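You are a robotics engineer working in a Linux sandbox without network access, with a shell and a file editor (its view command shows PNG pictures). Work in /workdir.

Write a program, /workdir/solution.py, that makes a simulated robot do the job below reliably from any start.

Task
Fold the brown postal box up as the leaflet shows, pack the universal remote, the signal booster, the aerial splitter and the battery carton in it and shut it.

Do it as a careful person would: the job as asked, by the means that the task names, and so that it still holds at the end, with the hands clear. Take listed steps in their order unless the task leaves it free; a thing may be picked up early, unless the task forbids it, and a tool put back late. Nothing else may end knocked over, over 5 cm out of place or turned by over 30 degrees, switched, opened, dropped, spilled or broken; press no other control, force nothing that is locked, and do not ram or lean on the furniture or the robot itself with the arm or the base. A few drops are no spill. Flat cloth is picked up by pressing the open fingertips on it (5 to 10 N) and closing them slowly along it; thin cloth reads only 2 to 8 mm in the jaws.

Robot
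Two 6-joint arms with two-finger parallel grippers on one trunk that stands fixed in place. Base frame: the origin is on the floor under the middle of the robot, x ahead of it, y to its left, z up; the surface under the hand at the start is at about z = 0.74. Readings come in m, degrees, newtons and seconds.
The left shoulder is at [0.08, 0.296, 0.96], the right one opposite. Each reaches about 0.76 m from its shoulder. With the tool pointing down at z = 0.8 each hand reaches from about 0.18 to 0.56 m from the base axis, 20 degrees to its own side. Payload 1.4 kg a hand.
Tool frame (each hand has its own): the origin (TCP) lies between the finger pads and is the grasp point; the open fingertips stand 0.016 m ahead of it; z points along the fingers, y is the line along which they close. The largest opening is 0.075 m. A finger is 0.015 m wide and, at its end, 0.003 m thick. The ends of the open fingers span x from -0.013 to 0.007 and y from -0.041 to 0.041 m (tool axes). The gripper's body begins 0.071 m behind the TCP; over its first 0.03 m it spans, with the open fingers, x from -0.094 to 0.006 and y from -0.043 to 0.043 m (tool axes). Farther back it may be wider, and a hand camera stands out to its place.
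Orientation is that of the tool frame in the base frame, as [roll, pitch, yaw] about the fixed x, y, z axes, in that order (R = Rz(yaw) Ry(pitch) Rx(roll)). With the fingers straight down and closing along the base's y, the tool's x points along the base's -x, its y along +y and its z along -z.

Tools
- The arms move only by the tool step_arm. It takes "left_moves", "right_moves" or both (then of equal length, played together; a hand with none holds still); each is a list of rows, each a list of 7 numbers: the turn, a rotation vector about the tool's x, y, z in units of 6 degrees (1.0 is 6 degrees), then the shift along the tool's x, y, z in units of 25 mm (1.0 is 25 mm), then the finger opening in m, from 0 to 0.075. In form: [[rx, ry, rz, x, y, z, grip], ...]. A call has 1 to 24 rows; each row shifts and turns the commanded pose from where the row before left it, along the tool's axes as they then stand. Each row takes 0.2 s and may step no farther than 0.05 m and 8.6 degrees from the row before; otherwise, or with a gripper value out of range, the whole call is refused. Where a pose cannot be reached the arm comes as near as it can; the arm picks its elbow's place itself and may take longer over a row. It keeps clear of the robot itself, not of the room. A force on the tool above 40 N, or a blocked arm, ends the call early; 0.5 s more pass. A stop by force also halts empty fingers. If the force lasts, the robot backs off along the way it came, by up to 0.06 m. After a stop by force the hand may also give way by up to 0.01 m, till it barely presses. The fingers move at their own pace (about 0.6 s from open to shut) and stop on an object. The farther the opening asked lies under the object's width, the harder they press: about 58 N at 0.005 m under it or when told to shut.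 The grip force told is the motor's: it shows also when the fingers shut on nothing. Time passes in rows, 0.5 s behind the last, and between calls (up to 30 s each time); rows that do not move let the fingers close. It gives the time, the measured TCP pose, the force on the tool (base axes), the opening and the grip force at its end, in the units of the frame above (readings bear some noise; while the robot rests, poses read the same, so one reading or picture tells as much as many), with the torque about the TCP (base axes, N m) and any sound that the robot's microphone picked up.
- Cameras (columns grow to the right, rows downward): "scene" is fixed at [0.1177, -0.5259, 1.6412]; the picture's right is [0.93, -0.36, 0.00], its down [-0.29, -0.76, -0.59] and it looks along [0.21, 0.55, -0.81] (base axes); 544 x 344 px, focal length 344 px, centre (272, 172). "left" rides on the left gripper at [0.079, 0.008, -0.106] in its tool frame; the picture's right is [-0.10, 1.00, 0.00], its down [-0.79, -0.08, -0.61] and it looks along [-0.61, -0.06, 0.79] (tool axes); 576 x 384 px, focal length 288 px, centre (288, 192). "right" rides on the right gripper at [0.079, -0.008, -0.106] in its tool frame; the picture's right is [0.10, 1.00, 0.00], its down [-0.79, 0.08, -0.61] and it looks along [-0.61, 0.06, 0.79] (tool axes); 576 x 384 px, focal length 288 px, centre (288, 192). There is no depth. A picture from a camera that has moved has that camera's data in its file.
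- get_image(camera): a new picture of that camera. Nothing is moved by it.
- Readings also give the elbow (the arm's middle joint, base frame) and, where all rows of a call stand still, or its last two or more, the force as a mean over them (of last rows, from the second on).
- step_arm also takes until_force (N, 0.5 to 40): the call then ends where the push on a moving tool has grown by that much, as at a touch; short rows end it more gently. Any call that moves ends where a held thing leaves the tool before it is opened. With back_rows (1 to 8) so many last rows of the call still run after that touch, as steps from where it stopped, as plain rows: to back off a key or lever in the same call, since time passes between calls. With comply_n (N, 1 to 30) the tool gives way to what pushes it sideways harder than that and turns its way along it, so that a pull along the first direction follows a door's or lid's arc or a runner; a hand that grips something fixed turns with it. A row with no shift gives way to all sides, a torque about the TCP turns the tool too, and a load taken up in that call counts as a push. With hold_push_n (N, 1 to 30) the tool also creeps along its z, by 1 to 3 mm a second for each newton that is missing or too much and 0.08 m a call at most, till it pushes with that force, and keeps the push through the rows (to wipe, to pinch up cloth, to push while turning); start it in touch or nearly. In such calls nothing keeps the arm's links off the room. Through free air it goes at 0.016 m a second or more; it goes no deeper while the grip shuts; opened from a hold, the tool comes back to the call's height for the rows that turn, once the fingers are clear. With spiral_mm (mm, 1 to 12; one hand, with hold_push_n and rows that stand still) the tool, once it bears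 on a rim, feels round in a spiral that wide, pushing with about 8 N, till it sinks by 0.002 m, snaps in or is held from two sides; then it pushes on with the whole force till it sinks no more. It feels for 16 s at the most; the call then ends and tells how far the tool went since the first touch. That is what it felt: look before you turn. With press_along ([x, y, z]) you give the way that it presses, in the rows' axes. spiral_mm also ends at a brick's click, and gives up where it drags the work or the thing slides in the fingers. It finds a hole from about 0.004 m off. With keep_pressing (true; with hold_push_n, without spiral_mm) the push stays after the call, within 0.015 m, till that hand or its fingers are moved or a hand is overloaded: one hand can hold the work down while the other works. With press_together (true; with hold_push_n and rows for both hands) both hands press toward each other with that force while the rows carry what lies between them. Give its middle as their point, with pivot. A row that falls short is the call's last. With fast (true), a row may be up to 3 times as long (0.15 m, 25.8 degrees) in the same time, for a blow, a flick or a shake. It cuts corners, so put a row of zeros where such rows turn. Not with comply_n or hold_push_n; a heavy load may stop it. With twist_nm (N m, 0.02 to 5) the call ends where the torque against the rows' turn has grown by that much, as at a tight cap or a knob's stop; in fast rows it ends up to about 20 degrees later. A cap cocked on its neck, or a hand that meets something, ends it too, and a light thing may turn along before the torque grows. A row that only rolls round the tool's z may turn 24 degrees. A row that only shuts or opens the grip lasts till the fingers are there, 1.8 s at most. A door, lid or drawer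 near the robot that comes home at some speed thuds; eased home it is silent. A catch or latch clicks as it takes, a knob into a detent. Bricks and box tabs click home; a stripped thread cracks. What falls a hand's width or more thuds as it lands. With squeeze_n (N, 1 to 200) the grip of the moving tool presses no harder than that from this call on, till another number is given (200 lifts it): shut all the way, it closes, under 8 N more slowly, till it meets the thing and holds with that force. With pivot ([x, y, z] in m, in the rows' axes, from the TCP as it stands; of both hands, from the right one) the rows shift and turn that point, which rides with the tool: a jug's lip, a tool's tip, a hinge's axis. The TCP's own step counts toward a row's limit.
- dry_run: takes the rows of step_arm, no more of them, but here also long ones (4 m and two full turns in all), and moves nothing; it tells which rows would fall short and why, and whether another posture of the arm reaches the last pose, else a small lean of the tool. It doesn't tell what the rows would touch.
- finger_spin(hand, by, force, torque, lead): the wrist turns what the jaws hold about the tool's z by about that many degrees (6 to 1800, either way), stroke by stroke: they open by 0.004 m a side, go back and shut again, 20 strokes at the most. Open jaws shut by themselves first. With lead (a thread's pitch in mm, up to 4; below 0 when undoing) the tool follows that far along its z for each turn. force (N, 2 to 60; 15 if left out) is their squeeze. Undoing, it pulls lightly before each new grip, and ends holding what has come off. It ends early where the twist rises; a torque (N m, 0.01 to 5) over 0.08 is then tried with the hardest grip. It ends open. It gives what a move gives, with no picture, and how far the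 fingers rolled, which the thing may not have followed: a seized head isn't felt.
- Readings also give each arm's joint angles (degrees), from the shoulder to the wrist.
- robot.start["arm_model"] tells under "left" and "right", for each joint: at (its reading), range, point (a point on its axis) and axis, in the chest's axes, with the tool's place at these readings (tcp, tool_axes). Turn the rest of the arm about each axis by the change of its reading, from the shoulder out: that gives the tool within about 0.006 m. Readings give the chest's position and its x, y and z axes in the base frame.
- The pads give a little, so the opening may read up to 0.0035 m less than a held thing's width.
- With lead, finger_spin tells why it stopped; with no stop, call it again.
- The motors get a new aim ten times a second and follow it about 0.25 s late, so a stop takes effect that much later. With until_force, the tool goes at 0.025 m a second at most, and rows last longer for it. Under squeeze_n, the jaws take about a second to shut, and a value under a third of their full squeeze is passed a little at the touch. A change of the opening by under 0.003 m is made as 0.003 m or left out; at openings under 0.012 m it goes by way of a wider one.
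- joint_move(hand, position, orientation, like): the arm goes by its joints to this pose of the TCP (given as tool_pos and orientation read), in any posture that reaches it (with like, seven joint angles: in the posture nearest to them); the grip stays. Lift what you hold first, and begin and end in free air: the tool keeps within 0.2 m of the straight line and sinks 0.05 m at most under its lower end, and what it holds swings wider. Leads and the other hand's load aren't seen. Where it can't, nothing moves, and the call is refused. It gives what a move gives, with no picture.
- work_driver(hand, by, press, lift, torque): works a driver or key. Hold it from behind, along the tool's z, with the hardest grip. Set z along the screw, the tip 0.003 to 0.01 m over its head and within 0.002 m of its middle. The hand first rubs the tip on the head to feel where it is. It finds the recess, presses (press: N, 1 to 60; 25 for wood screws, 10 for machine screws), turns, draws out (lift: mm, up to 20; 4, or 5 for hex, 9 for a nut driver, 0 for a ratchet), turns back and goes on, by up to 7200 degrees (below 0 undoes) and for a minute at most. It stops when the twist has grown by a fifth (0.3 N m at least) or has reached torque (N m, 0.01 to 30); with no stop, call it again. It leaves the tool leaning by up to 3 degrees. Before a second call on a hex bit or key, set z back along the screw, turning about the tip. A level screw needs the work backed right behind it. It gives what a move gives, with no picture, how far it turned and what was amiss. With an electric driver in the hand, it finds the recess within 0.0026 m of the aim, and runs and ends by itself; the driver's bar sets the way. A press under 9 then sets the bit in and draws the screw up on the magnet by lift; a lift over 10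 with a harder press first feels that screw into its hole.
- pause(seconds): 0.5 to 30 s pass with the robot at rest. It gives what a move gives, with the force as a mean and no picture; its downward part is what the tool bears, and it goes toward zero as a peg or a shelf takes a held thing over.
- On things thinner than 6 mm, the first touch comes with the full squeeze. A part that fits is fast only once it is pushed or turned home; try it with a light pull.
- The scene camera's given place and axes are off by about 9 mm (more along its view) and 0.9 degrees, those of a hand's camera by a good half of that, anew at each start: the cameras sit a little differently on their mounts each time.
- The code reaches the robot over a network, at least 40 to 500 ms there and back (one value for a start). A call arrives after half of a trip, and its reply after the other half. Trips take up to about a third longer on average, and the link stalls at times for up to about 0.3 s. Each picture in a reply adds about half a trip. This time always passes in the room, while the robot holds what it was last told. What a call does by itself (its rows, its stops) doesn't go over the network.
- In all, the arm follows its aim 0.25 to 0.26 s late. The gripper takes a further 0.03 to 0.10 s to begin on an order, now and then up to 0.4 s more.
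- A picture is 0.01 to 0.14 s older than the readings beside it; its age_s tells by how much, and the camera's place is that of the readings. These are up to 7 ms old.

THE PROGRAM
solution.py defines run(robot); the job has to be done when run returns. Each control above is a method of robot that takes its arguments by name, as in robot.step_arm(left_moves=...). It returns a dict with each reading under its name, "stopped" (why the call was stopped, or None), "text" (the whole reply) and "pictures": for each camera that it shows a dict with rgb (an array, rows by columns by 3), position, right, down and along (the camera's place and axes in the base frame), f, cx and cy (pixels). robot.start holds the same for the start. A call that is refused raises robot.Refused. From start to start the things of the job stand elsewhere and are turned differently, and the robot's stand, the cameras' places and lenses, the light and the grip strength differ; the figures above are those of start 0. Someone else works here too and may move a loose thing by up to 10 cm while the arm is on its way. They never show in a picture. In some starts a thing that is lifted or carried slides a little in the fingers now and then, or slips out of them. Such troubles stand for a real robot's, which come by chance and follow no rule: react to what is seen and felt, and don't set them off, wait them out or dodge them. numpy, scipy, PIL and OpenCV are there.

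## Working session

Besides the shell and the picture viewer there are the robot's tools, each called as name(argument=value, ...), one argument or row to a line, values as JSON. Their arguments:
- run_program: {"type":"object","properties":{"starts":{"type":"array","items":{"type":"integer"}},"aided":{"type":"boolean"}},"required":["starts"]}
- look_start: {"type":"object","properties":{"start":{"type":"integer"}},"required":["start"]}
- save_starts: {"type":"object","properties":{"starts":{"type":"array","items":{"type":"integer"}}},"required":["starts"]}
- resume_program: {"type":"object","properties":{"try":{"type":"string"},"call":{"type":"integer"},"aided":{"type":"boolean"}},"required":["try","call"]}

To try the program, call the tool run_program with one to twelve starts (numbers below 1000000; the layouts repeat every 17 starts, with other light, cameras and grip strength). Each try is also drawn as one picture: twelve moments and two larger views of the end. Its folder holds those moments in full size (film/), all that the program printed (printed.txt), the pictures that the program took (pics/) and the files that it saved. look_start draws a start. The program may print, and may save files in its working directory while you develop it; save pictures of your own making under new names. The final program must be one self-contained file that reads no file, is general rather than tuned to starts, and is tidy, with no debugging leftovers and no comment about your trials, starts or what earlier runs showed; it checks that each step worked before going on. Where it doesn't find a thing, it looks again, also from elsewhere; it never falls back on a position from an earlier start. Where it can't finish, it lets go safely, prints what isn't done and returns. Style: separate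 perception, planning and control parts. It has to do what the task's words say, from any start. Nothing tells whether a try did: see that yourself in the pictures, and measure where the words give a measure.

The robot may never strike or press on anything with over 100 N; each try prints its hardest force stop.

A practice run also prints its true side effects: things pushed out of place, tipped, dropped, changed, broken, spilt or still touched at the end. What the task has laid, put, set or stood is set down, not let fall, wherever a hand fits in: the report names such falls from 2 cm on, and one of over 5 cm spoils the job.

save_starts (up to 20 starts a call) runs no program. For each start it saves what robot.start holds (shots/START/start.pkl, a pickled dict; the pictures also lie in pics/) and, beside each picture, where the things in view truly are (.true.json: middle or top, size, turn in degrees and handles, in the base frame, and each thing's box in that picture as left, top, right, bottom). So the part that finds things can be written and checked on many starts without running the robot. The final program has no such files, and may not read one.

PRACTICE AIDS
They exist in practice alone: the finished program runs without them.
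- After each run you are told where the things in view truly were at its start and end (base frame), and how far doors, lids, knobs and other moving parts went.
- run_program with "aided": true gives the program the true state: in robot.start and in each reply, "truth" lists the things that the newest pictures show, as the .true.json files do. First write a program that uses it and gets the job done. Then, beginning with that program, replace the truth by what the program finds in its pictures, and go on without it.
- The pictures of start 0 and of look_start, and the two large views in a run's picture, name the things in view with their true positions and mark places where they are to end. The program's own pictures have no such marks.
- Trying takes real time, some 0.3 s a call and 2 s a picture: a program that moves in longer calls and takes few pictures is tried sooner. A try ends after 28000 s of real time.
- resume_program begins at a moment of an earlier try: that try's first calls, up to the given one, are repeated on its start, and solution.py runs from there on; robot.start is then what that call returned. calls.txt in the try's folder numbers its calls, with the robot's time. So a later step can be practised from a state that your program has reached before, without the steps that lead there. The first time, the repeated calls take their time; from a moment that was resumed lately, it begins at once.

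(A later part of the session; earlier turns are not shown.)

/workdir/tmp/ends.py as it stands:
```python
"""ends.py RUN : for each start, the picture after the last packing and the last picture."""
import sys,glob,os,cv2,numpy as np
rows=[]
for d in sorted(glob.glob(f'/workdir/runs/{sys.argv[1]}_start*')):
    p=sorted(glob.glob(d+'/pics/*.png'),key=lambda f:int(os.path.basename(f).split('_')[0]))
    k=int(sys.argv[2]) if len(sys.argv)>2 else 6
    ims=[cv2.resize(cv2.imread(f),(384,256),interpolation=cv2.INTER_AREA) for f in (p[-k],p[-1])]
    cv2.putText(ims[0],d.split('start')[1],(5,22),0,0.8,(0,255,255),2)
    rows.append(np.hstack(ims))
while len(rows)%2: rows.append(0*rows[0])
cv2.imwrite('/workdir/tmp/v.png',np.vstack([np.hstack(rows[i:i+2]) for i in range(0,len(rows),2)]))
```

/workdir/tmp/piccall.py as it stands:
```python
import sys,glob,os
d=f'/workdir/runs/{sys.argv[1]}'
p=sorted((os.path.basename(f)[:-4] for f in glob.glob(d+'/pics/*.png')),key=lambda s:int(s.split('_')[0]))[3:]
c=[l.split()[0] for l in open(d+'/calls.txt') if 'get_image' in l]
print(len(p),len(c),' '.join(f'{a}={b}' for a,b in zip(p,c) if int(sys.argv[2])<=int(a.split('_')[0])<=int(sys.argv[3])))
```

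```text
truly, at the start (base frame, m): brown postal box middle [0.484, -0.038, 0.741], turned 166.0 degrees; universal remote middle [0.585, 0.243, 0.749], turned -122.0 degrees; brown postal box inside top [0.484, -0.04, 0.743], turned 166.0 degrees; signal booster middle [0.361, -0.453, 0.751], turned -3.0 degrees; aerial splitter middle [0.636, -0.262, 0.748], turned -102.0 degrees; battery carton middle [0.351, 0.227, 0.748], turned 82.0 degrees; brown postal box right lid wing middle [0.32, -0.213, 0.741], turned to 0.0 degrees (shut 90.0, open 0.0); brown postal box right back ear middle [0.336, -0.109, 0.741], turned to 0.0 degrees (shut 90.0, open 0.0); brown postal box lid middle [0.433, -0.239, 0.741], turned to 0.0 degrees (shut 90.0, open 0.0); brown postal box back wall middle [0.458, -0.141, 0.741], turned to -0.0 degrees (shut 90.0, open 0.0); brown postal box right side middle [0.362, -0.007, 0.741], turned to 0.0 degrees (shut 90.0, open 0.0); brown postal box lid flap middle [0.409, -0.332, 0.741], turned to 0.0 degrees (shut 90.0, open 0.0); brown postal box left lid wing middle [0.545, -0.271, 0.741], turned to 0.0 degrees (shut 90.0, open 0.0); brown postal box right front ear middle [0.389, 0.097, 0.741], turned to -0.0 degrees (shut 90.0, open 0.0); brown postal box left back ear middle [0.58, -0.172, 0.741], turned to 0.0 degrees (shut 90.0, open 0.0); brown postal box front wall middle [0.511, 0.065, 0.741], turned to -0.0 degrees (shut 90.0, open 0.0)
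truly, at the end (base frame, m): brown postal box middle [0.392, 0.044, 0.741], turned 178.0 degrees; universal remote middle [0.394, 0.075, 0.752], turned -94.0 degrees; brown postal box wall top middle [0.395, 0.123, 0.79], turned to 91.3 degrees (shut 90.0, open 0.0); brown postal box front wall middle [0.395, 0.126, 0.766], turned to 89.4 degrees (shut 90.0, open 0.0); brown postal box inner wall middle [0.395, 0.119, 0.766], turned to 87.9 degrees (shut 90.0, open 0.0); brown postal box lid flap middle [0.394, 0.114, 0.769], turned to 86.8 degrees (shut 90.0, open 0.0); brown postal box right side middle [0.291, 0.047, 0.766], turned to 89.3 degrees (shut 90.0, open 0.0); brown postal box right lid wing middle [0.295, 0.043, 0.771], turned to 90.6 degrees (shut 90.0, open 0.0); brown postal box lid middle [0.392, 0.037, 0.79], turned to 92.9 degrees (shut 90.0, open 0.0); brown postal box back wall middle [0.39, -0.038, 0.766], turned to 87.5 degrees (shut 90.0, open 0.0); brown postal box left side middle [0.494, 0.041, 0.766], turned to 89.3 degrees (shut 90.0, open 0.0)
truly, parts that move: brown postal box right lid wing turns from 90 (shut) to 0 (open) degrees: 0 at the start, 0 to 167.8 on the way, 90.6 at the end; brown postal box right back ear turns from 90 (shut) to 0 (open) degrees: 0 at the start, -62.9 to 165.7 on the way, 89.4 at the end; brown postal box lid turns from 90 (shut) to 0 (open) degrees: 0 at the start, -2.8 to 92.9 on the way, 92.9 at the end; brown postal box back wall turns from 90 (shut) to 0 (open) degrees: -0 at the start, -0 to 90.5 on the way, 87.5 at the end; brown postal box right side turns from 90 (shut) to 0 (open) degrees: 0 at the start, 0 to 156.2 on the way, 89.3 at the end; brown postal box lid flap turns from 90 (shut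) to 0 (open) degrees: 0 at the start, 0 to 124.8 on the way, 86.8 at the end; brown postal box left lid wing turns from 90 (shut) to 0 (open) degrees: 0 at the start, 0 to 172 on the way, 95.5 at the end; brown postal box right front ear turns from 90 (shut) to 0 (open) degrees: -0 at the start, -62.9 to 154.7 on the way, 89.6 at the end
The box is folded, packed and shut.

start 247: the program ran to its end; ended at 1106 s after 507 calls; force stops 0; side effects: none; picture: runs/131_start247/film.png
truly, at the start (base frame, m): brown postal box middle [0.499, 0.039, 0.741], turned 167.0 degrees; universal remote middle [0.713, 0.33, 0.749], turned 151.0 degrees; brown postal box inside top [0.499, 0.038, 0.743], turned 167.0 degrees; signal booster middle [0.583, -0.364, 0.751], turned 38.0 degrees; aerial splitter middle [0.352, -0.393, 0.748], turned 171.0 degrees; battery carton middle [0.468, 0.328, 0.748], turned -60.0 degrees; brown postal box right lid wing middle [0.337, -0.138, 0.741], turned to 0.0 degrees (shut 90.0, open 0.0); brown postal box right back ear middle [0.352, -0.034, 0.741], turned to 0.0 degrees (shut 90.0, open 0.0); brown postal box lid middle [0.451, -0.162, 0.741], turned to 0.0 degrees (shut 90.0, open 0.0); brown postal box lid flap middle [0.428, -0.256, 0.741], turned to 0.0 degrees (shut 90.0, open 0.0); brown postal box back wall middle [0.474, -0.064, 0.741], turned to -0.0 degrees (shut 90.0, open 0.0); brown postal box right side middle [0.376, 0.069, 0.741], turned to 0.0 degrees (shut 90.0, open 0.0); brown postal box left lid wing middle [0.563, -0.192, 0.741], turned to 0.0 degrees (shut 90.0, open 0.0); brown postal box left back ear middle [0.597, -0.093, 0.741], turned to 0.0 degrees (shut 90.0, open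 0.0); brown postal box right front ear middle [0.401, 0.173, 0.741], turned to -0.0 degrees (shut 90.0, open 0.0); brown postal box left side middle [0.622, 0.01, 0.741], turned to 0.0 degrees (shut 90.0, open 0.0)
truly, at the end (base frame, m): brown postal box middle [0.379, 0.03, 0.741], turned -180.0 degrees; universal remote middle [0.381, 0.062, 0.752], turned 90.0 degrees; brown postal box inside top [0.379, 0.028, 0.743], turned -180.0 degrees; aerial splitter middle [0.32, 0.004, 0.751], turned -91.0 degrees; battery carton middle [0.359, 0.001, 0.751], turned 0.0 degrees; brown postal box wall top middle [0.379, 0.109, 0.79], turned to 91.5 degrees (shut 90.0, open 0.0); brown postal box front wall middle [0.379, 0.112, 0.766], turned to 89.4 degrees (shut 90.0, open 0.0); brown postal box inner wall middle [0.379, 0.105, 0.766], turned to 87.7 degrees (shut 90.0, open 0.0); brown postal box lid flap middle [0.379, 0.1, 0.768], turned to 86.2 degrees (shut 90.0, open 0.0); brown postal box back wall middle [0.379, -0.053, 0.766], turned to 87.5 degrees (shut 90.0, open 0.0); brown postal box right side middle [0.278, 0.03, 0.766], turned to 90.3 degrees (shut 90.0, open 0.0); brown postal box lid middle [0.379, 0.023, 0.789], turned to 93.5 degrees (shut 90.0, open 0.0); brown postal box left side middle [0.481, 0.03, 0.766], turned to 90.1 degrees (shut 90.0, open 0.0)
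truly, parts that move: brown postal box right lid wing turns from 90 (shut) to 0 (open) degrees: 0 at the start, 0 to 165.3 on the way, 90.9 at the end; brown postal box right back ear turns from 90 (shut) to 0 (open) degrees: 0 at the start, -67.2 to 159.6 on the way, 89.4 at the end; brown postal box lid turns from 90 (shut) to 0 (open) degrees: 0 at the start, -2.8 to 93.5 on the way, 93.5 at the end; brown postal box lid flap turns from 90 (shut) to 0 (open) degrees: 0 at the start, 0 to 121.1 on the way, 86.2 at the end; brown postal box back wall turns from 90 (shut) to 0 (open) degrees: -0 at the start, -0 to 90.6 on the way, 87.5 at the end; brown postal box right side turns from 90 (shut) to 0 (open) degrees: 0 at the start, 0 to 157.5 on the way, 90.3 at the end; brown postal box left lid wing turns from 90 (shut) to 0 (open) degrees: 0 at the start, 0 to 171.7 on the way, 88 at the end; brown postal box left back ear turns from 90 (shut) to 0 (open) degrees: 0 at the start, -71.8 to 160.6 on the way, 89.4 at the end
The box is folded, packed and shut.

start 248: the program ran to its end; ended at 978 s after 579 calls; force stops 0; side effects: none; picture: runs/131_start248/film.png
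truly, at the start (base frame, m): brown postal box middle [0.477, 0.044, 0.741], turned -22.0 degrees; universal remote middle [0.414, 0.37, 0.749], turned 121.0 degrees; brown postal box inside top [0.478, 0.046, 0.743], turned -22.0 degrees; signal booster middle [0.53, -0.235, 0.751], turned -69.0 degrees; aerial splitter middle [0.345, -0.188, 0.748], turned -57.0 degrees; battery carton middle [0.513, 0.482, 0.748], turned -163.0 degrees; brown postal box left front ear middle [0.32, -0.01, 0.741], turned to -0.0 degrees (shut 90.0, open 0.0); brown postal box inner wall middle [0.418, -0.106, 0.741], turned to -0.0 degrees (shut 90.0, open 0.0); brown postal box wall top middle [0.428, -0.081, 0.741], turned to -0.0 degrees (shut 90.0, open 0.0); brown postal box front wall middle [0.438, -0.055, 0.741], turned to -0.0 degrees (shut 90.0, open 0.0); brown postal box left side middle [0.36, 0.09, 0.741], turned to 0.0 degrees (shut 90.0, open 0.0); brown postal box left back ear middle [0.398, 0.189, 0.741], turned to 0.0 degrees (shut 90.0, open 0.0); brown postal box left lid wing middle [0.446, 0.282, 0.741], turned to 0.0 degrees (shut 90.0, open 0.0); brown postal box back wall middle [0.516, 0.143, 0.741], turned to -0.0 degrees (shut 90.0, open 0.0); brown postal box right front ear middle [0.555, -0.102, 0.741], turned to -0.0 degrees (shut 90.0, open 0.0); brown postal box lid middle [0.553, 0.237, 0.741], turned to 0.0 degrees (shut 90.0, open 0.0)
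truly, at the end (base frame, m): brown postal box wall top middle [0.407, -0.121, 0.79], turned to 92.4 degrees (shut 90.0, open 0.0); brown postal box front wall middle [0.407, -0.125, 0.766], turned to 89.4 degrees (shut 90.0, open 0.0); brown postal box inner wall middle [0.408, -0.117, 0.766], turned to 86.7 degrees (shut 90.0, open 0.0); brown postal box lid flap middle [0.408, -0.113, 0.767], turned to 86.0 degrees (shut 90.0, open 0.0); brown postal box back wall middle [0.412, 0.04, 0.766], turned to 87.5 degrees (shut 90.0, open 0.0); brown postal box left side middle [0.308, -0.04, 0.766], turned to 89.6 degrees (shut 90.0, open 0.0); brown postal box left lid wing middle [0.313, -0.036, 0.77], turned to 90.1 degrees (shut 90.0, open 0.0); brown postal box lid middle [0.41, -0.036, 0.789], turned to 93.7 degrees (shut 90.0, open 0.0); brown postal box right side middle [0.511, -0.045, 0.766], turned to 89.5 degrees (shut 90.0, open 0.0)
truly, parts that move: brown postal box left front ear turns from 90 (shut) to 0 (open) degrees: -0 at the start, -68.8 to 158 on the way, 89.6 at the end; brown postal box inner wall turns from 90 (shut) to 0 (open) degrees: -0 at the start, -0 to 109.8 on the way, 86.7 at the end; brown postal box wall top turns from 90 (shut) to 0 (open) degrees: -0 at the start, -0 to 97.9 on the way, 92.4 at the end; brown postal box front wall turns from 90 (shut) to 0 (open) degrees: -0 at the start, -0.1 to 90.8 on the way, 89.4 at the end; brown postal box left side turns from 90 (shut) to 0 (open) degrees: 0 at the start, 0 to 158 on the way, 89.6 at the end; brown postal box left back ear turns from 90 (shut) to 0 (open) degrees: 0 at the start, -68.8 to 162.1 on the way, 89.4 at the end; brown postal box left lid wing turns from 90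 (shut) to 0 (open) degrees: 0 at the start, 0 to 163.9 on the way, 90.1 at the end; brown postal box back wall turns from 90 (shut) to 0 (open) degrees: -0 at the start, -0 to 90.5 on the way, 87.5 at the end
The box is folded, packed and shut.
```

```bash
cd /workdir && cmp solution.py backup/solution_131.py && echo same; for d in runs/131_start*; do echo "$d: $(cat $d/printed.txt | tr '\n' '|' | cut -c1-200) pics $(ls $d/pics/*.png | wc -l)"; done; ls runs/131_start237/pics/*.png | sort -t/ -k4 -n | tail -12; python tmp/ends.py 131
```

```text
same
runs/131_start237: The box is folded, packed and shut.| pics 101
runs/131_start238: The box is folded, packed and shut.| pics 105
runs/131_start239: The box is folded, packed and shut.| pics 117
runs/131_start240: The box is folded, packed and shut.| pics 99
runs/131_start241: The box is folded, packed and shut.| pics 97
runs/131_start242: The box is folded, packed and shut.| pics 104
runs/131_start243: The box is folded, packed and shut.| pics 114
runs/131_start244: The box is folded, packed and shut.| pics 101
runs/131_start245: The box is folded, packed and shut.| pics 104
runs/131_start246: The box is folded, packed and shut.| pics 98
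runs/131_start247: The box is folded, packed and shut.| pics 101
runs/131_start248: The box is folded, packed and shut.| pics 115
runs/131_start237/pics/501_right.png
runs/131_start237/pics/507_right.png
runs/131_start237/pics/513_right.png
runs/131_start237/pics/516_right.png
runs/131_start237/pics/519_right.png
runs/131_start237/pics/524_right.png
runs/131_start237/pics/530_right.png
runs/131_start237/pics/535_left.png
runs/131_start237/pics/539_right.png
runs/131_start237/pics/548_left.png
runs/131_start237/pics/551_right.png
runs/131_start237/pics/568_right.png
```

View /workdir/tmp/v.png

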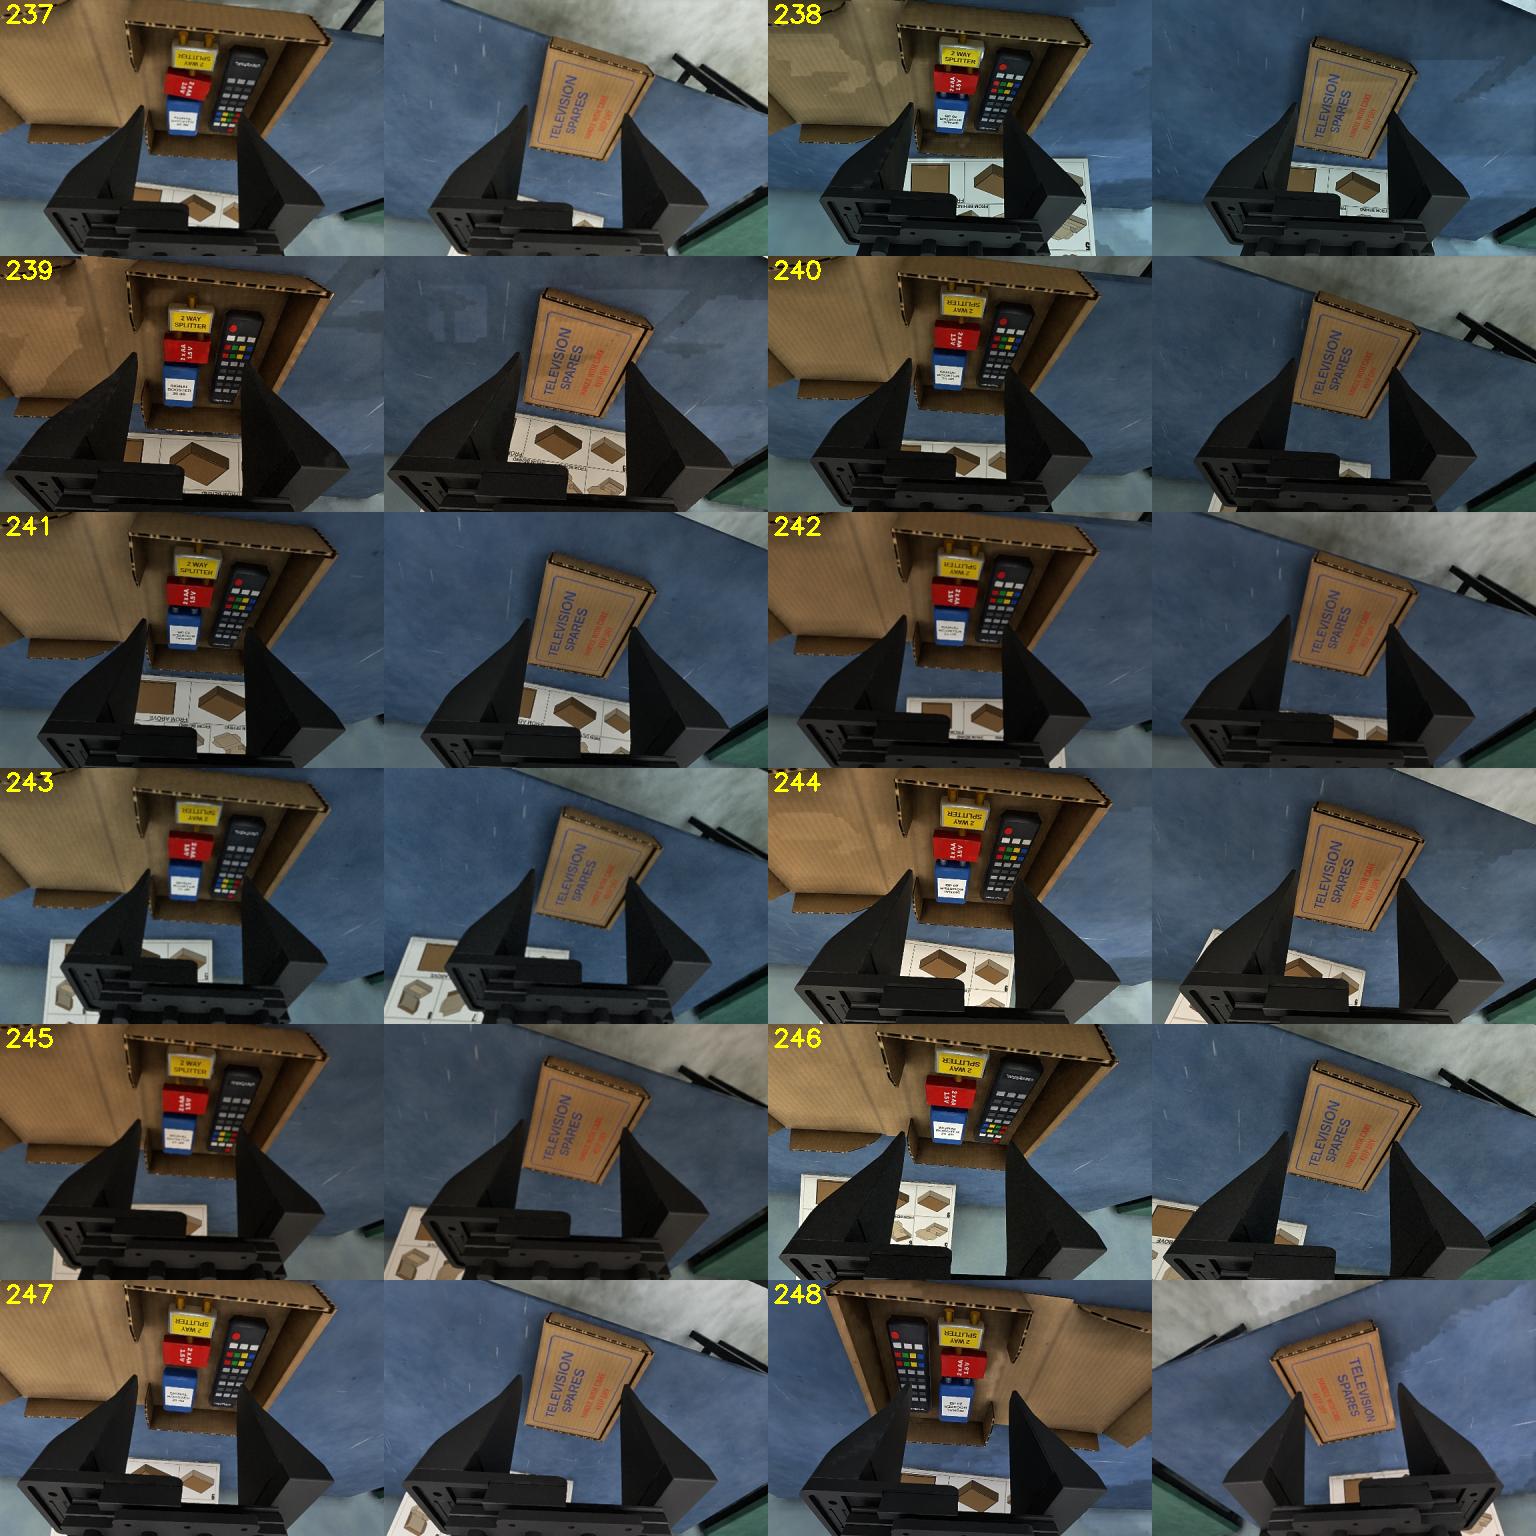

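run_program(
  starts=[249,250,251,252,253],
)

```text
start 249: the program ran to its end; ended at 914 s after 534 calls; force stops 0; side effects: none; picture: runs/132_start249/film.png
truly, at the start (base frame, m): brown postal box middle [0.387, -0.045, 0.741], turned 169.0 degrees; universal remote middle [0.417, 0.315, 0.749], turned 64.0 degrees; brown postal box inside top [0.387, -0.047, 0.743], turned 169.0 degrees; signal booster middle [0.233, -0.449, 0.751], turned -36.0 degrees; aerial splitter middle [0.513, -0.398, 0.748], turned 40.0 degrees; battery carton middle [0.239, 0.331, 0.748], turned 75.0 degrees; brown postal box right front ear middle [0.284, 0.084, 0.741], turned to -0.0 degrees (shut 90.0, open 0.0); brown postal box front wall middle [0.407, 0.059, 0.741], turned to -0.0 degrees (shut 90.0, open 0.0); brown postal box wall top middle [0.412, 0.086, 0.741], turned to -0.0 degrees (shut 90.0, open 0.0); brown postal box inner wall middle [0.418, 0.113, 0.741], turned to -0.0 degrees (shut 90.0, open 0.0); brown postal box right side middle [0.263, -0.022, 0.741], turned to 0.0 degrees (shut 90.0, open 0.0); brown postal box lid middle [0.348, -0.249, 0.741], turned to 0.0 degrees (shut 90.0, open 0.0); brown postal box back wall middle [0.367, -0.15, 0.741], turned to -0.0 degrees (shut 90.0, open 0.0); brown postal box right lid wing middle [0.234, -0.23, 0.741], turned to 0.0 degrees (shut 90.0, open 0.0); brown postal box right back ear middle [0.244, -0.126, 0.741], turned to 0.0 degrees (shut 90.0, open 0.0); brown postal box lid flap middle [0.33, -0.344, 0.741], turned to 0.0 degrees (shut 90.0, open 0.0)
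truly, at the end (base frame, m): brown postal box middle [0.408, 0.057, 0.741], turned 178.0 degrees; universal remote middle [0.414, 0.087, 0.752], turned 88.0 degrees; brown postal box inside top [0.408, 0.055, 0.743], turned 178.0 degrees; brown postal box wall top middle [0.412, 0.135, 0.791], turned to 90.0 degrees (shut 90.0, open 0.0); brown postal box front wall middle [0.412, 0.139, 0.766], turned to 89.4 degrees (shut 90.0, open 0.0); brown postal box lid flap middle [0.411, 0.127, 0.768], turned to 86.6 degrees (shut 90.0, open 0.0); brown postal box lid middle [0.408, 0.05, 0.789], turned to 93.2 degrees (shut 90.0, open 0.0); brown postal box back wall middle [0.405, -0.026, 0.766], turned to 87.7 degrees (shut 90.0, open 0.0); brown postal box left side middle [0.51, 0.053, 0.766], turned to 89.4 degrees (shut 90.0, open 0.0)
truly, parts that move: brown postal box right front ear turns from 90 (shut) to 0 (open) degrees: -0 at the start, -62.2 to 159.7 on the way, 89.6 at the end; brown postal box front wall turns from 90 (shut) to 0 (open) degrees: -0 at the start, -0.1 to 90.5 on the way, 89.4 at the end; brown postal box wall top turns from 90 (shut) to 0 (open) degrees: -0 at the start, -0 to 97.9 on the way, 90 at the end; brown postal box inner wall turns from 90 (shut) to 0 (open) degrees: -0 at the start, -0 to 109.8 on the way, 89.2 at the end; brown postal box right side turns from 90 (shut) to 0 (open) degrees: 0 at the start, 0 to 155.9 on the way, 89.4 at the end; brown postal box lid turns from 90 (shut) to 0 (open) degrees: 0 at the start, -2.8 to 93.2 on the way, 93.2 at the end; brown postal box back wall turns from 90 (shut) to 0 (open) degrees: -0 at the start, -0 to 90.5 on the way, 87.7 at the end; brown postal box right lid wing turns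 from 90 (shut) to 0 (open) degrees: 0 at the start, 0 to 165.4 on the way, 90.6 at the end
packing the signal booster: the signal booster slipped out of the fingers
The box is folded, packed and shut.

start 250: the program ran to its end; ended at 909 s after 553 calls; force stops 0; side effects: none; picture: runs/132_start250/film.png
truly, at the start (base frame, m): brown postal box middle [0.376, -0.057, 0.741], turned 168.0 degrees; universal remote middle [0.489, 0.348, 0.749], turned -30.0 degrees; brown postal box inside top [0.376, -0.058, 0.743], turned 168.0 degrees; signal booster middle [0.447, -0.497, 0.751], turned 140.0 degrees; aerial splitter middle [0.31, -0.442, 0.748], turned 18.0 degrees; battery carton middle [0.216, 0.128, 0.748], turned 5.0 degrees; brown postal box right front ear middle [0.275, 0.074, 0.741], turned to -0.0 degrees (shut 90.0, open 0.0); brown postal box lid middle [0.334, -0.26, 0.741], turned to 0.0 degrees (shut 90.0, open 0.0); brown postal box right lid wing middle [0.22, -0.239, 0.741], turned to 0.0 degrees (shut 90.0, open 0.0); brown postal box lid flap middle [0.314, -0.354, 0.741], turned to 0.0 degrees (shut 90.0, open 0.0); brown postal box right side middle [0.253, -0.031, 0.741], turned to 0.0 degrees (shut 90.0, open 0.0); brown postal box back wall middle [0.355, -0.161, 0.741], turned to -0.0 degrees (shut 90.0, open 0.0); brown postal box front wall middle [0.398, 0.047, 0.741], turned to -0.0 degrees (shut 90.0, open 0.0); brown postal box wall top middle [0.404, 0.075, 0.741], turned to -0.0 degrees (shut 90.0, open 0.0); brown postal box right back ear middle [0.231, -0.135, 0.741], turned to 0.0 degrees (shut 90.0, open 0.0); brown postal box inner wall middle [0.409, 0.101, 0.741], turned to -0.0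 degrees (shut 90.0, open 0.0)
truly, at the end (base frame, m): brown postal box middle [0.415, 0.032, 0.741], turned -178.0 degrees; universal remote middle [0.416, 0.065, 0.752], turned -88.0 degrees; brown postal box wall top middle [0.413, 0.111, 0.79], turned to 91.0 degrees (shut 90.0, open 0.0); brown postal box front wall middle [0.413, 0.114, 0.766], turned to 89.4 degrees (shut 90.0, open 0.0); brown postal box inner wall middle [0.413, 0.107, 0.766], turned to 88.2 degrees (shut 90.0, open 0.0); brown postal box lid flap middle [0.413, 0.103, 0.768], turned to 87.7 degrees (shut 90.0, open 0.0); brown postal box back wall middle [0.417, -0.05, 0.766], turned to 88.7 degrees (shut 90.0, open 0.0); brown postal box right side middle [0.313, 0.029, 0.766], turned to 89.3 degrees (shut 90.0, open 0.0); brown postal box right lid wing middle [0.318, 0.026, 0.77], turned to 90.0 degrees (shut 90.0, open 0.0); brown postal box lid middle [0.415, 0.026, 0.789], turned to 92.2 degrees (shut 90.0, open 0.0); brown postal box left side middle [0.517, 0.035, 0.766], turned to 89.3 degrees (shut 90.0, open 0.0)
truly, parts that move: brown postal box right front ear turns from 90 (shut) to 0 (open) degrees: -0 at the start, -69.1 to 165.6 on the way, 89.6 at the end; brown postal box lid turns from 90 (shut) to 0 (open) degrees: 0 at the start, -2.9 to 92.2 on the way, 92.2 at the end; brown postal box right lid wing turns from 90 (shut) to 0 (open) degrees: 0 at the start, 0 to 164.1 on the way, 90 at the end; brown postal box lid flap turns from 90 (shut) to 0 (open) degrees: 0 at the start, 0 to 123.9 on the way, 87.7 at the end; brown postal box right side turns from 90 (shut) to 0 (open) degrees: 0 at the start, 0 to 158.1 on the way, 89.3 at the end; brown postal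 box back wall turns from 90 (shut) to 0 (open) degrees: -0 at the start, -0.6 to 90.5 on the way, 88.7 at the end; brown postal box front wall turns from 90 (shut) to 0 (open) degrees: -0 at the start, -0.1 to 90.8 on the way, 89.4 at the end; brown postal box wall top turns from 90 (shut) to 0 (open) degrees: -0 at the start, -0 to 98 on the way, 91 at the end
The box is folded, packed and shut.

start 251: the program ran to its end; ended at 685 s after 323 calls; force stops 0; side effects: none; picture: runs/132_start251/film.png
truly, at the start (base frame, m): brown postal box middle [0.487, 0.007, 0.741], turned -171.0 degrees; universal remote middle [0.593, 0.29, 0.749], turned 134.0 degrees; brown postal box inside top [0.487, 0.005, 0.743], turned -171.0 degrees; signal booster middle [0.435, -0.37, 0.751], turned -108.0 degrees; aerial splitter middle [0.392, -0.464, 0.748], turned 79.0 degrees; battery carton middle [0.455, 0.29, 0.748], turned -10.0 degrees; brown postal box right front ear middle [0.346, 0.094, 0.741], turned to -0.0 degrees (shut 90.0, open 0.0); brown postal box right lid wing middle [0.404, -0.219, 0.741], turned to 0.0 degrees (shut 90.0, open 0.0); brown postal box right back ear middle [0.378, -0.117, 0.741], turned to 0.0 degrees (shut 90.0, open 0.0); brown postal box right side middle [0.362, -0.012, 0.741], turned to 0.0 degrees (shut 90.0, open 0.0); brown postal box front wall middle [0.471, 0.112, 0.741], turned to -0.0 degrees (shut 90.0, open 0.0); brown postal box wall top middle [0.467, 0.139, 0.741], turned to -0.0 degrees (shut 90.0, open 0.0); brown postal box inner wall middle [0.463, 0.166, 0.741], turned to -0.0 degrees (shut 90.0, open 0.0); brown postal box lid middle [0.518, -0.198, 0.741], turned to 0.0 degrees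 (shut 90.0, open 0.0); brown postal box back wall middle [0.503, -0.098, 0.741], turned to -0.0 degrees (shut 90.0, open 0.0); brown postal box lid flap middle [0.532, -0.294, 0.741], turned to 0.0 degrees (shut 90.0, open 0.0)
truly, at the end (base frame, m): brown postal box middle [0.352, 0.098, 0.741], turned -178.0 degrees; universal remote middle [0.534, 0.389, 0.749], turned 92.0 degrees; brown postal box inside top [0.352, 0.096, 0.743], turned -178.0 degrees; signal booster middle [0.435, -0.37, 0.751], turned -108.0 degrees; aerial splitter middle [0.392, -0.464, 0.748], turned 79.0 degrees; battery carton middle [0.391, 0.343, 0.748], turned 0.0 degrees; brown postal box inner wall middle [0.346, 0.259, 0.742], turned to -0.0 degrees (shut 90.0, open 0.0); brown postal box wall top middle [0.347, 0.232, 0.742], turned to -0.0 degrees (shut 90.0, open 0.0); brown postal box lid flap middle [0.363, -0.206, 0.742], turned to 0.2 degrees (shut 90.0, open 0.0); brown postal box front wall middle [0.348, 0.204, 0.742], turned to 0.0 degrees (shut 90.0, open 0.0); brown postal box right front ear middle [0.222, 0.201, 0.742], turned to -0.0 degrees (shut 90.0, open 0.0); brown postal box right lid wing middle [0.244, -0.117, 0.742], turned to 0.0 degrees (shut 90.0, open 0.0); brown postal box left front ear middle [0.473, 0.21, 0.747], turned to -0.0 degrees (shut 90.0, open 0.0); brown postal box lid middle [0.359, -0.109, 0.741], turned to -0.0 degrees (shut 90.0, open 0.0); brown postal box right side middle [0.226, 0.093, 0.742], turned to 0.0 degrees (shut 90.0, open 0.0); brown postal box left lid wing middle [0.475, -0.108, 0.742], turned to 0.1 degrees (shut 90.0, open 0.0)
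truly, parts that move: brown postal box right front ear turns from 90 (shut) to 0 (open) degrees: -0 at the start, -0 to -0 on the way, -0 at the end; brown postal box right lid wing turns from 90 (shut) to 0 (open) degrees: 0 at the start, 0 to 0.1 on the way, 0 at the end; brown postal box right back ear turns from 90 (shut) to 0 (open) degrees: 0 at the start, 0 to 0 on the way, 0 at the end; brown postal box right side turns from 90 (shut) to 0 (open) degrees: 0 at the start, 0 to 0 on the way, 0 at the end; brown postal box front wall turns from 90 (shut) to 0 (open) degrees: -0 at the start, -0 to 0.1 on the way, 0 at the end; brown postal box wall top turns from 90 (shut) to 0 (open) degrees: -0 at the start, -0 to -0 on the way, -0 at the end; brown postal box inner wall turns from 90 (shut) to 0 (open) degrees: -0 at the start, -0 to -0 on the way, -0 at the end; brown postal box lid turns from 90 (shut) to 0 (open) degrees: 0 at the start, 0 to 0 on the way, -0 at the end
raising the far side: the battery carton slipped out of the fingers
raising the far side: the side- does not stay up
raising the far side: the side- does not stay up
raising the far side: the side- does not stay up
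raising the far side: the side- does not stay up
Not done: raising the far side; raising the near side; folding an ear in; folding an ear in; folding an ear in; folding an ear in; squaring the sides; folding and locking the front wall; raising the back wall; laying the lid down; folding the lid's near wing; folding the lid's far wing; folding the lid's flap; packing the universal remote; packing the battery carton; packing the signal booster; packing the aerial splitter; shutting the lid

start 252: the program ran to its end; ended at 889 s after 497 calls; force stops 0; side effects: none; picture: runs/132_start252/film.png
truly, at the start (base frame, m): brown postal box middle [0.422, -0.027, 0.741], turned 158.0 degrees; universal remote middle [0.444, 0.287, 0.749], turned -119.0 degrees; brown postal box inside top [0.421, -0.028, 0.743], turned 158.0 degrees; signal booster middle [0.436, -0.39, 0.751], turned 3.0 degrees; aerial splitter middle [0.388, -0.526, 0.748], turned 155.0 degrees; battery carton middle [0.574, 0.4, 0.748], turned -130.0 degrees; brown postal box lid middle [0.343, -0.219, 0.741], turned to -0.0 degrees (shut 90.0, open 0.0); brown postal box lid flap middle [0.307, -0.308, 0.741], turned to 0.0 degrees (shut 90.0, open 0.0); brown postal box left lid wing middle [0.45, -0.265, 0.741], turned to 0.0 degrees (shut 90.0, open 0.0); brown postal box back wall middle [0.382, -0.125, 0.741], turned to -0.0 degrees (shut 90.0, open 0.0); brown postal box right lid wing middle [0.235, -0.178, 0.741], turned to 0.0 degrees (shut 90.0, open 0.0); brown postal box left back ear middle [0.498, -0.172, 0.741], turned to 0.0 degrees (shut 90.0, open 0.0); brown postal box right side middle [0.305, 0.021, 0.741], turned to 0.0 degrees (shut 90.0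, open 0.0); brown postal box right back ear middle [0.265, -0.077, 0.741], turned to 0.0 degrees (shut 90.0, open 0.0); brown postal box right front ear middle [0.346, 0.12, 0.741], turned to -0.0 degrees (shut 90.0, open 0.0); brown postal box left side middle [0.539, -0.074, 0.741], turned to 0.0 degrees (shut 90.0, open 0.0)
truly, at the end (base frame, m): brown postal box middle [0.4, 0.037, 0.741], turned 178.0 degrees; universal remote middle [0.408, 0.068, 0.752], turned -92.0 degrees; brown postal box inside top [0.4, 0.035, 0.743], turned 178.0 degrees; signal booster middle [0.445, 0.002, 0.754], turned 89.0 degrees; aerial splitter middle [0.335, 0.014, 0.751], turned -91.0 degrees; battery carton middle [0.377, 0.01, 0.751], turned 178.0 degrees; brown postal box wall top middle [0.403, 0.115, 0.79], turned to 91.5 degrees (shut 90.0, open 0.0); brown postal box front wall middle [0.403, 0.119, 0.766], turned to 89.4 degrees (shut 90.0, open 0.0); brown postal box inner wall middle [0.403, 0.112, 0.766], turned to 87.7 degrees (shut 90.0, open 0.0); brown postal box lid flap middle [0.403, 0.107, 0.765], turned to 85.2 degrees (shut 90.0, open 0.0); brown postal box right side middle [0.299, 0.04, 0.766], turned to 90.1 degrees (shut 90.0, open 0.0); brown postal box back wall middle [0.397, -0.046, 0.766], turned to 87.6 degrees (shut 90.0, open 0.0); brown postal box lid middle [0.4, 0.03, 0.788], turned to 94.5 degrees (shut 90.0, open 0.0); brown postal box left side middle [0.502, 0.034, 0.766], turned to 89.6 degrees (shut 90.0, open 0.0)
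truly, parts that move: brown postal box lid turns from 90 (shut) to 0 (open) degrees: -0 at the start, -2.8 to 94.5 on the way, 94.5 at the end; brown postal box lid flap turns from 90 (shut) to 0 (open) degrees: 0 at the start, 0 to 120 on the way, 85.2 at the end; brown postal box left lid wing turns from 90 (shut) to 0 (open) degrees: 0 at the start, 0 to 170.4 on the way, 94.6 at the end; brown postal box back wall turns from 90 (shut) to 0 (open) degrees: -0 at the start, -0 to 90.5 on the way, 87.6 at the end; brown postal box right lid wing turns from 90 (shut) to 0 (open) degrees: 0 at the start, 0 to 167 on the way, 90.8 at the end; brown postal box left back ear turns from 90 (shut) to 0 (open) degrees: 0 at the start, -41.1 to 165.4 on the way, 89.5 at the end; brown postal box right side turns from 90 (shut) to 0 (open) degrees: 0 at the start, 0 to 158.6 on the way, 90.1 at the end; brown postal box right back ear turns from 90 (shut) to 0 (open) degrees: 0 at the start, -70.9 to 160.6 on the way, 89.5 at the end
The box is folded, packed and shut.

start 253: the program ran to its end; ended at 912 s after 540 calls; force stops 0; side effects: none; picture: runs/132_start253/film.png
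truly, at the start (base frame, m): brown postal box middle [0.413, 0.112, 0.741], turned 155.0 degrees; universal remote middle [0.285, 0.492, 0.749], turned -180.0 degrees; brown postal box inside top [0.412, 0.111, 0.743], turned 155.0 degrees; signal booster middle [0.303, -0.401, 0.751], turned 35.0 degrees; aerial splitter middle [0.413, -0.323, 0.748], turned -12.0 degrees; battery carton middle [0.234, 0.237, 0.748], turned 162.0 degrees; brown postal box right side middle [0.299, 0.165, 0.741], turned to 0.0 degrees (shut 90.0, open 0.0); brown postal box right lid wing middle [0.22, -0.03, 0.741], turned to 0.0 degrees (shut 90.0, open 0.0); brown postal box lid middle [0.327, -0.076, 0.741], turned to 0.0 degrees (shut 90.0, open 0.0); brown postal box lid flap middle [0.286, -0.164, 0.741], turned to 0.0 degrees (shut 90.0, open 0.0); brown postal box right front ear middle [0.344, 0.263, 0.741], turned to -0.0 degrees (shut 90.0, open 0.0); brown postal box right back ear middle [0.255, 0.069, 0.741], turned to 0.0 degrees (shut 90.0, open 0.0); brown postal box back wall middle [0.369, 0.016, 0.741], turned to -0.0 degrees (shut 90.0, open 0.0); brown postal box front wall middle [0.458, 0.209, 0.741], turned to -0.0 degrees (shut 90.0, open 0.0); brown postal box left lid wing middle [0.431, -0.127, 0.741], turned to 0.0 degrees (shut 90.0, open 0.0); brown postal box wall top middle [0.469, 0.234, 0.741], turned to -0.0 degrees (shut 90.0, open 0.0)
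truly, at the end (base frame, m): brown postal box middle [0.405, 0.044, 0.741], turned 175.0 degrees; universal remote middle [0.407, 0.075, 0.752], turned 86.0 degrees; brown postal box inside top [0.404, 0.042, 0.743], turned 175.0 degrees; brown postal box wall top middle [0.411, 0.122, 0.791], turned to 87.6 degrees (shut 90.0, open 0.0); brown postal box front wall middle [0.411, 0.125, 0.766], turned to 89.4 degrees (shut 90.0, open 0.0); brown postal box inner wall middle [0.411, 0.118, 0.767], turned to 91.6 degrees (shut 90.0, open 0.0); brown postal box lid flap middle [0.41, 0.114, 0.767], turned to 86.1 degrees (shut 90.0, open 0.0); brown postal box right side middle [0.303, 0.052, 0.766], turned to 89.8 degrees (shut 90.0, open 0.0); brown postal box lid middle [0.404, 0.037, 0.789], turned to 93.6 degrees (shut 90.0, open 0.0); brown postal box back wall middle [0.398, -0.039, 0.766], turned to 87.5 degrees (shut 90.0, open 0.0); brown postal box left side middle [0.506, 0.036, 0.766], turned to 89.5 degrees (shut 90.0, open 0.0)
truly, parts that move: brown postal box right side turns from 90 (shut) to 0 (open) degrees: 0 at the start, 0 to 158.2 on the way, 89.8 at the end; brown postal box right lid wing turns from 90 (shut) to 0 (open) degrees: 0 at the start, 0 to 169.9 on the way, 90.9 at the end; brown postal box lid turns from 90 (shut) to 0 (open) degrees: 0 at the start, -2.8 to 93.6 on the way, 93.6 at the end; brown postal box lid flap turns from 90 (shut) to 0 (open) degrees: 0 at the start, 0 to 126 on the way, 86.1 at the end; brown postal box right front ear turns from 90 (shut) to 0 (open) degrees: -0 at the start, -69.5 to 151.4 on the way, 89.6 at the end; brown postal box right back ear turns from 90 (shut) to 0 (open) degrees: 0 at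 the start, -69.4 to 163.1 on the way, 89.4 at the end; brown postal box back wall turns from 90 (shut) to 0 (open) degrees: -0 at the start, -0 to 90.5 on the way, 87.5 at the end; brown postal box front wall turns from 90 (shut) to 0 (open) degrees: -0 at the start, -0.1 to 91 on the way, 89.4 at the end
The box is folded, packed and shut.
```

```bash
cd /workdir; ls runs/132_start251/pics/*.png | xargs -n1 basename | sort -n | tr '\n' ' '; echo; cat tmp/sv.py; head -5 runs/132_start251/calls.txt; sed -n '95,175p' runs/132_start251/calls.txt | cut -c1-140
```

```text
000_left.png 000_right.png 000_scene.png 002_left.png 003_right.png 006_left.png 007_right.png 009_left.png 011_right.png 012_scene.png 020_left.png 022_left.png 025_left.png 027_left.png 030_left.png 035_right.png 037_right.png 040_right.png 042_right.png 045_right.png 047_right.png 050_right.png 056_left.png 060_left.png 077_left.png 080_left.png 096_right.png 101_left.png 107_left.png 110_left.png 126_right.png 133_right.png 136_right.png 143_right.png 148_left.png 150_left.png 157_left.png 163_left.png 172_left.png 174_left.png 182_left.png 184_left.png 192_left.png 206_right.png 210_left.png 221_left.png 229_left.png 231_left.png 239_left.png 241_left.png 249_left.png 262_right.png 266_left.png 277_left.png 285_left.png 287_left.png 294_left.png 296_left.png 304_left.png 317_right.png 321_left.png 332_left.png 339_left.png 341_left.png 349_left.png 351_left.png 359_left.png 
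import sys; sys.path.insert(0,'/workdir/src')
from job import *
import os
if os.path.exists("/workdir/tmp/v.png"): os.remove("/workdir/tmp/v.png")
import pickle
np.set_printoptions(precision=1,suppress=True,linewidth=200)
def shots(run):
    S={s.n:s for s in pickle.load(open(f'/workdir/runs/{run}/shots.pkl','rb'))}
    for s in S.values():
        if s.rgb.ndim==1: s.rgb=cv2.imdecode(s.rgb,1)[...,::-1].copy()
    try: W=state(run,max(pickle.load(open(f'/workdir/runs/{run}/states.pkl','rb'))))
    except Exception: W=None
    for s in S.values():
        if not hasattr(s,'hidden') and s.name in SIDE: s.hidden=filled_in(W.arms[s.name].hidden)
    return S
def state(run,k):
    return pickle.loads(pickle.load(open(f'/workdir/runs/{run}/states.pkl','rb'))[k][1])
def tile(ims,cols,out,scale=1):
    ims=[cv2.resize(i,None,fx=scale,fy=scale,interpolation=cv2.INTER_AREA) for i in ims]
    while len(ims)%cols: ims.append(ims[0]*0)
    cv2.imwrite(out,np.vstack([np.hstack(ims[i:i+cols]) for i in range(0,len(ims),cols)])[...,::-1])
if __name__=='__main__':
    ims=[]
    for a in sys.argv[3:]:
        run,ns=a.split(':'); S=shots(run)
        for n in ns.split(','):
            im=S[int(n)].rgb.copy(); cv2.putText(im,f'{run[4:]} {n}',(5,18),0,.6,(255,255,0),2); ims.append(im)
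    tile(ims,int(sys.argv[1]),'/workdir/tmp/v.png',float(sys.argv[2]))
1 2.5 s step_arm
2 2.9 s get_image
3 3.5 s get_image
4 6.2 s step_arm
5 6.7 s get_image
95 184.8 s step_arm
96 185.9 s step_arm
97 187.4 s step_arm
98 188.6 s step_arm
99 190.3 s step_arm
100 191.5 s step_arm
101 194.8 s step_arm
102 195.3 s get_image
103 197.1 s step_arm
104 199.0 s step_arm
105 203.3 s step_arm
106 205.5 s step_arm
107 207.8 s step_arm
108 208.2 s get_image
109 209.7 s step_arm
110 211.5 s step_arm
111 211.9 s get_image
112 213.8 s step_arm
113 215.7 s step_arm
114 217.8 s step_arm
115 219.9 s step_arm
116 222.2 s step_arm
117 222.6 s get_image
118 224.3 s step_arm
119 227.7 s step_arm
120 229.3 s step_arm
121 229.7 s get_image
122 231.7 s step_arm
123 232.1 s get_image
124 235.2 s step_arm
125 236.7 s step_arm
126 239.2 s step_arm
127 241.3 s step_arm
128 244.3 s step_arm
129 244.8 s get_image
130 247.5 s step_arm
131 249.0 s step_arm
132 250.6 s step_arm
133 253.6 s step_arm
134 255.3 s step_arm
135 255.8 s get_image
136 257.6 s step_arm
137 263.4 s step_arm
138 266.5 s step_arm
139 269.4 s step_arm
140 270.7 s step_arm
141 272.7 s step_arm
142 273.2 s get_image
143 276.1 s step_arm
144 276.6 s get_image
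145 278.4 s step_arm
146 284.2 s step_arm
147 288.8 s step_arm
148 291.8 s step_arm
149 293.2 s step_arm
150 295.1 s step_arm
151 295.6 s get_image
152 298.5 s step_arm
153 298.9 s get_image
154 300.8 s step_arm
155 306.6 s step_arm
156 311.9 s step_arm
157 315.0 s step_arm
158 316.4 s step_arm
159 318.3 s step_arm
160 318.7 s get_image
161 321.5 s step_arm
162 323.4 s step_arm
163 324.9 s step_arm
164 327.6 s step_arm
165 329.9 s step_arm
166 331.2 s step_arm
167 332.5 s step_arm
168 336.0 s step_arm
169 337.1 s step_arm
170 339.9 s step_arm
171 343.2 s step_arm
172 343.6 s get_image
173 345.9 s step_arm
174 348.8 s step_arm
175 351.5 s step_arm
```

View /workdir/runs/132_start251/film.png

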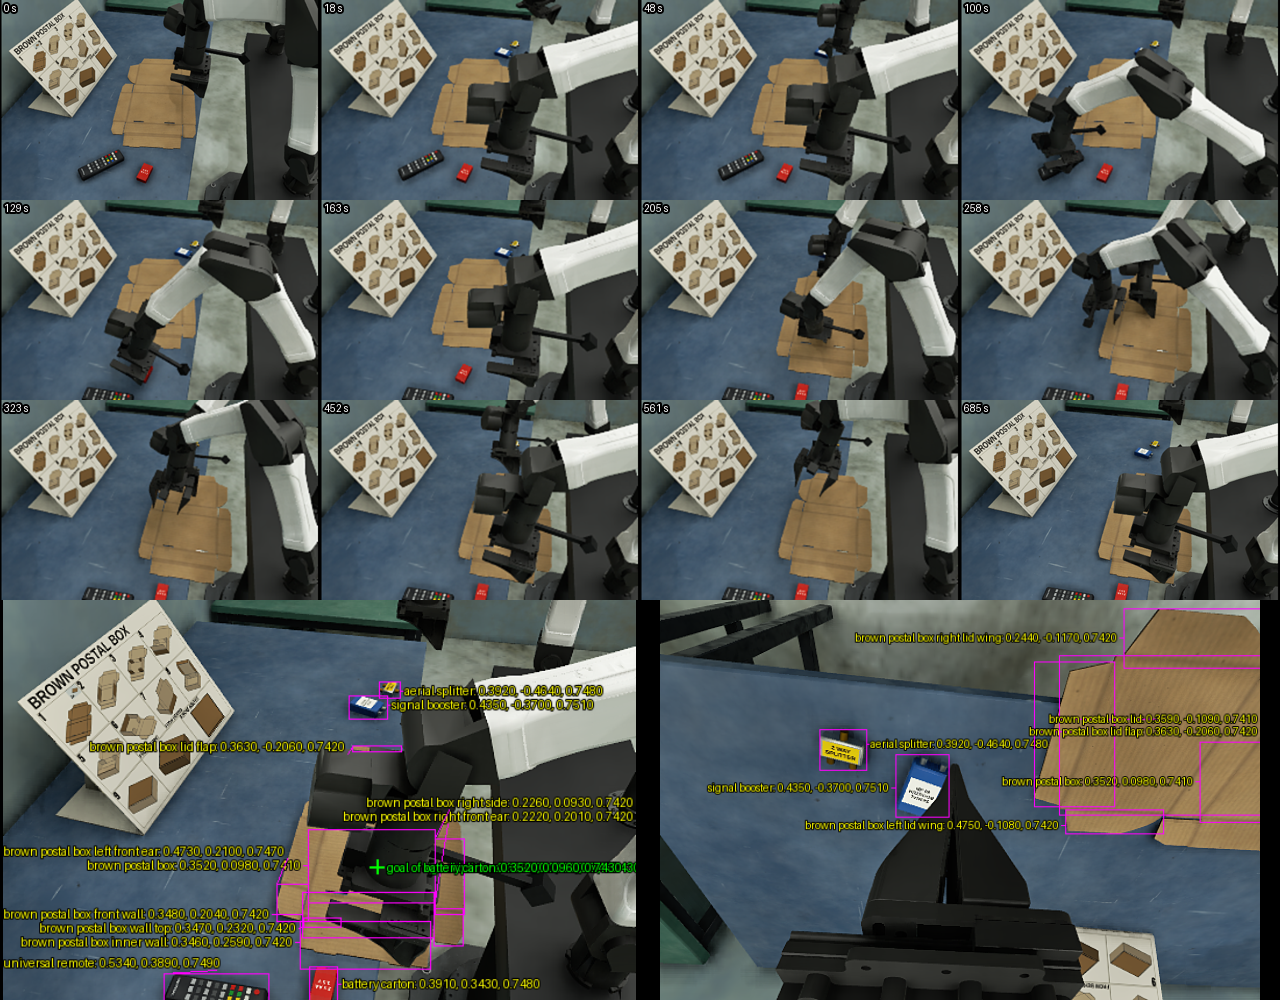

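```bash
cd /workdir && cat > tmp/pv.py <<'E'
"""pv.py RUNDIR cols scale n,n,... : montage of the program's own pictures."""
import sys,glob,cv2,numpy as np
d,cols,sc=sys.argv[1],int(sys.argv[2]),float(sys.argv[3]); ims=[]
for n in sys.argv[4].split(','):
    f=glob.glob(f'/workdir/runs/{d}/pics/{int(n):03d}_*.png')[0]; im=cv2.resize(cv2.imread(f),(int(576*sc),int(384*sc)),interpolation=cv2.INTER_AREA)
    cv2.putText(im,f.split('/')[-1][:-4],(5,20),0,.7,(0,255,255),2); ims.append(im)
while len(ims)%cols: ims.append(0*ims[0])
cv2.imwrite('/workdir/tmp/v.png',np.vstack([np.hstack(ims[i:i+cols]) for i in range(0,len(ims),cols)]))
E
python tmp/pv.py 132_start251 3 0.85 143,148,150,157,163,172,174,182,221; python tmp/piccall.py 132_start251 140 200; ls runs/132_start251
```

```text
64 64 143_right=117 148_left=121 150_left=123 157_left=129 163_left=135 172_left=142 174_left=144 182_left=151 184_left=153 192_left=160
calls.txt
film
film.png
pics
printed.txt
solution.py
```

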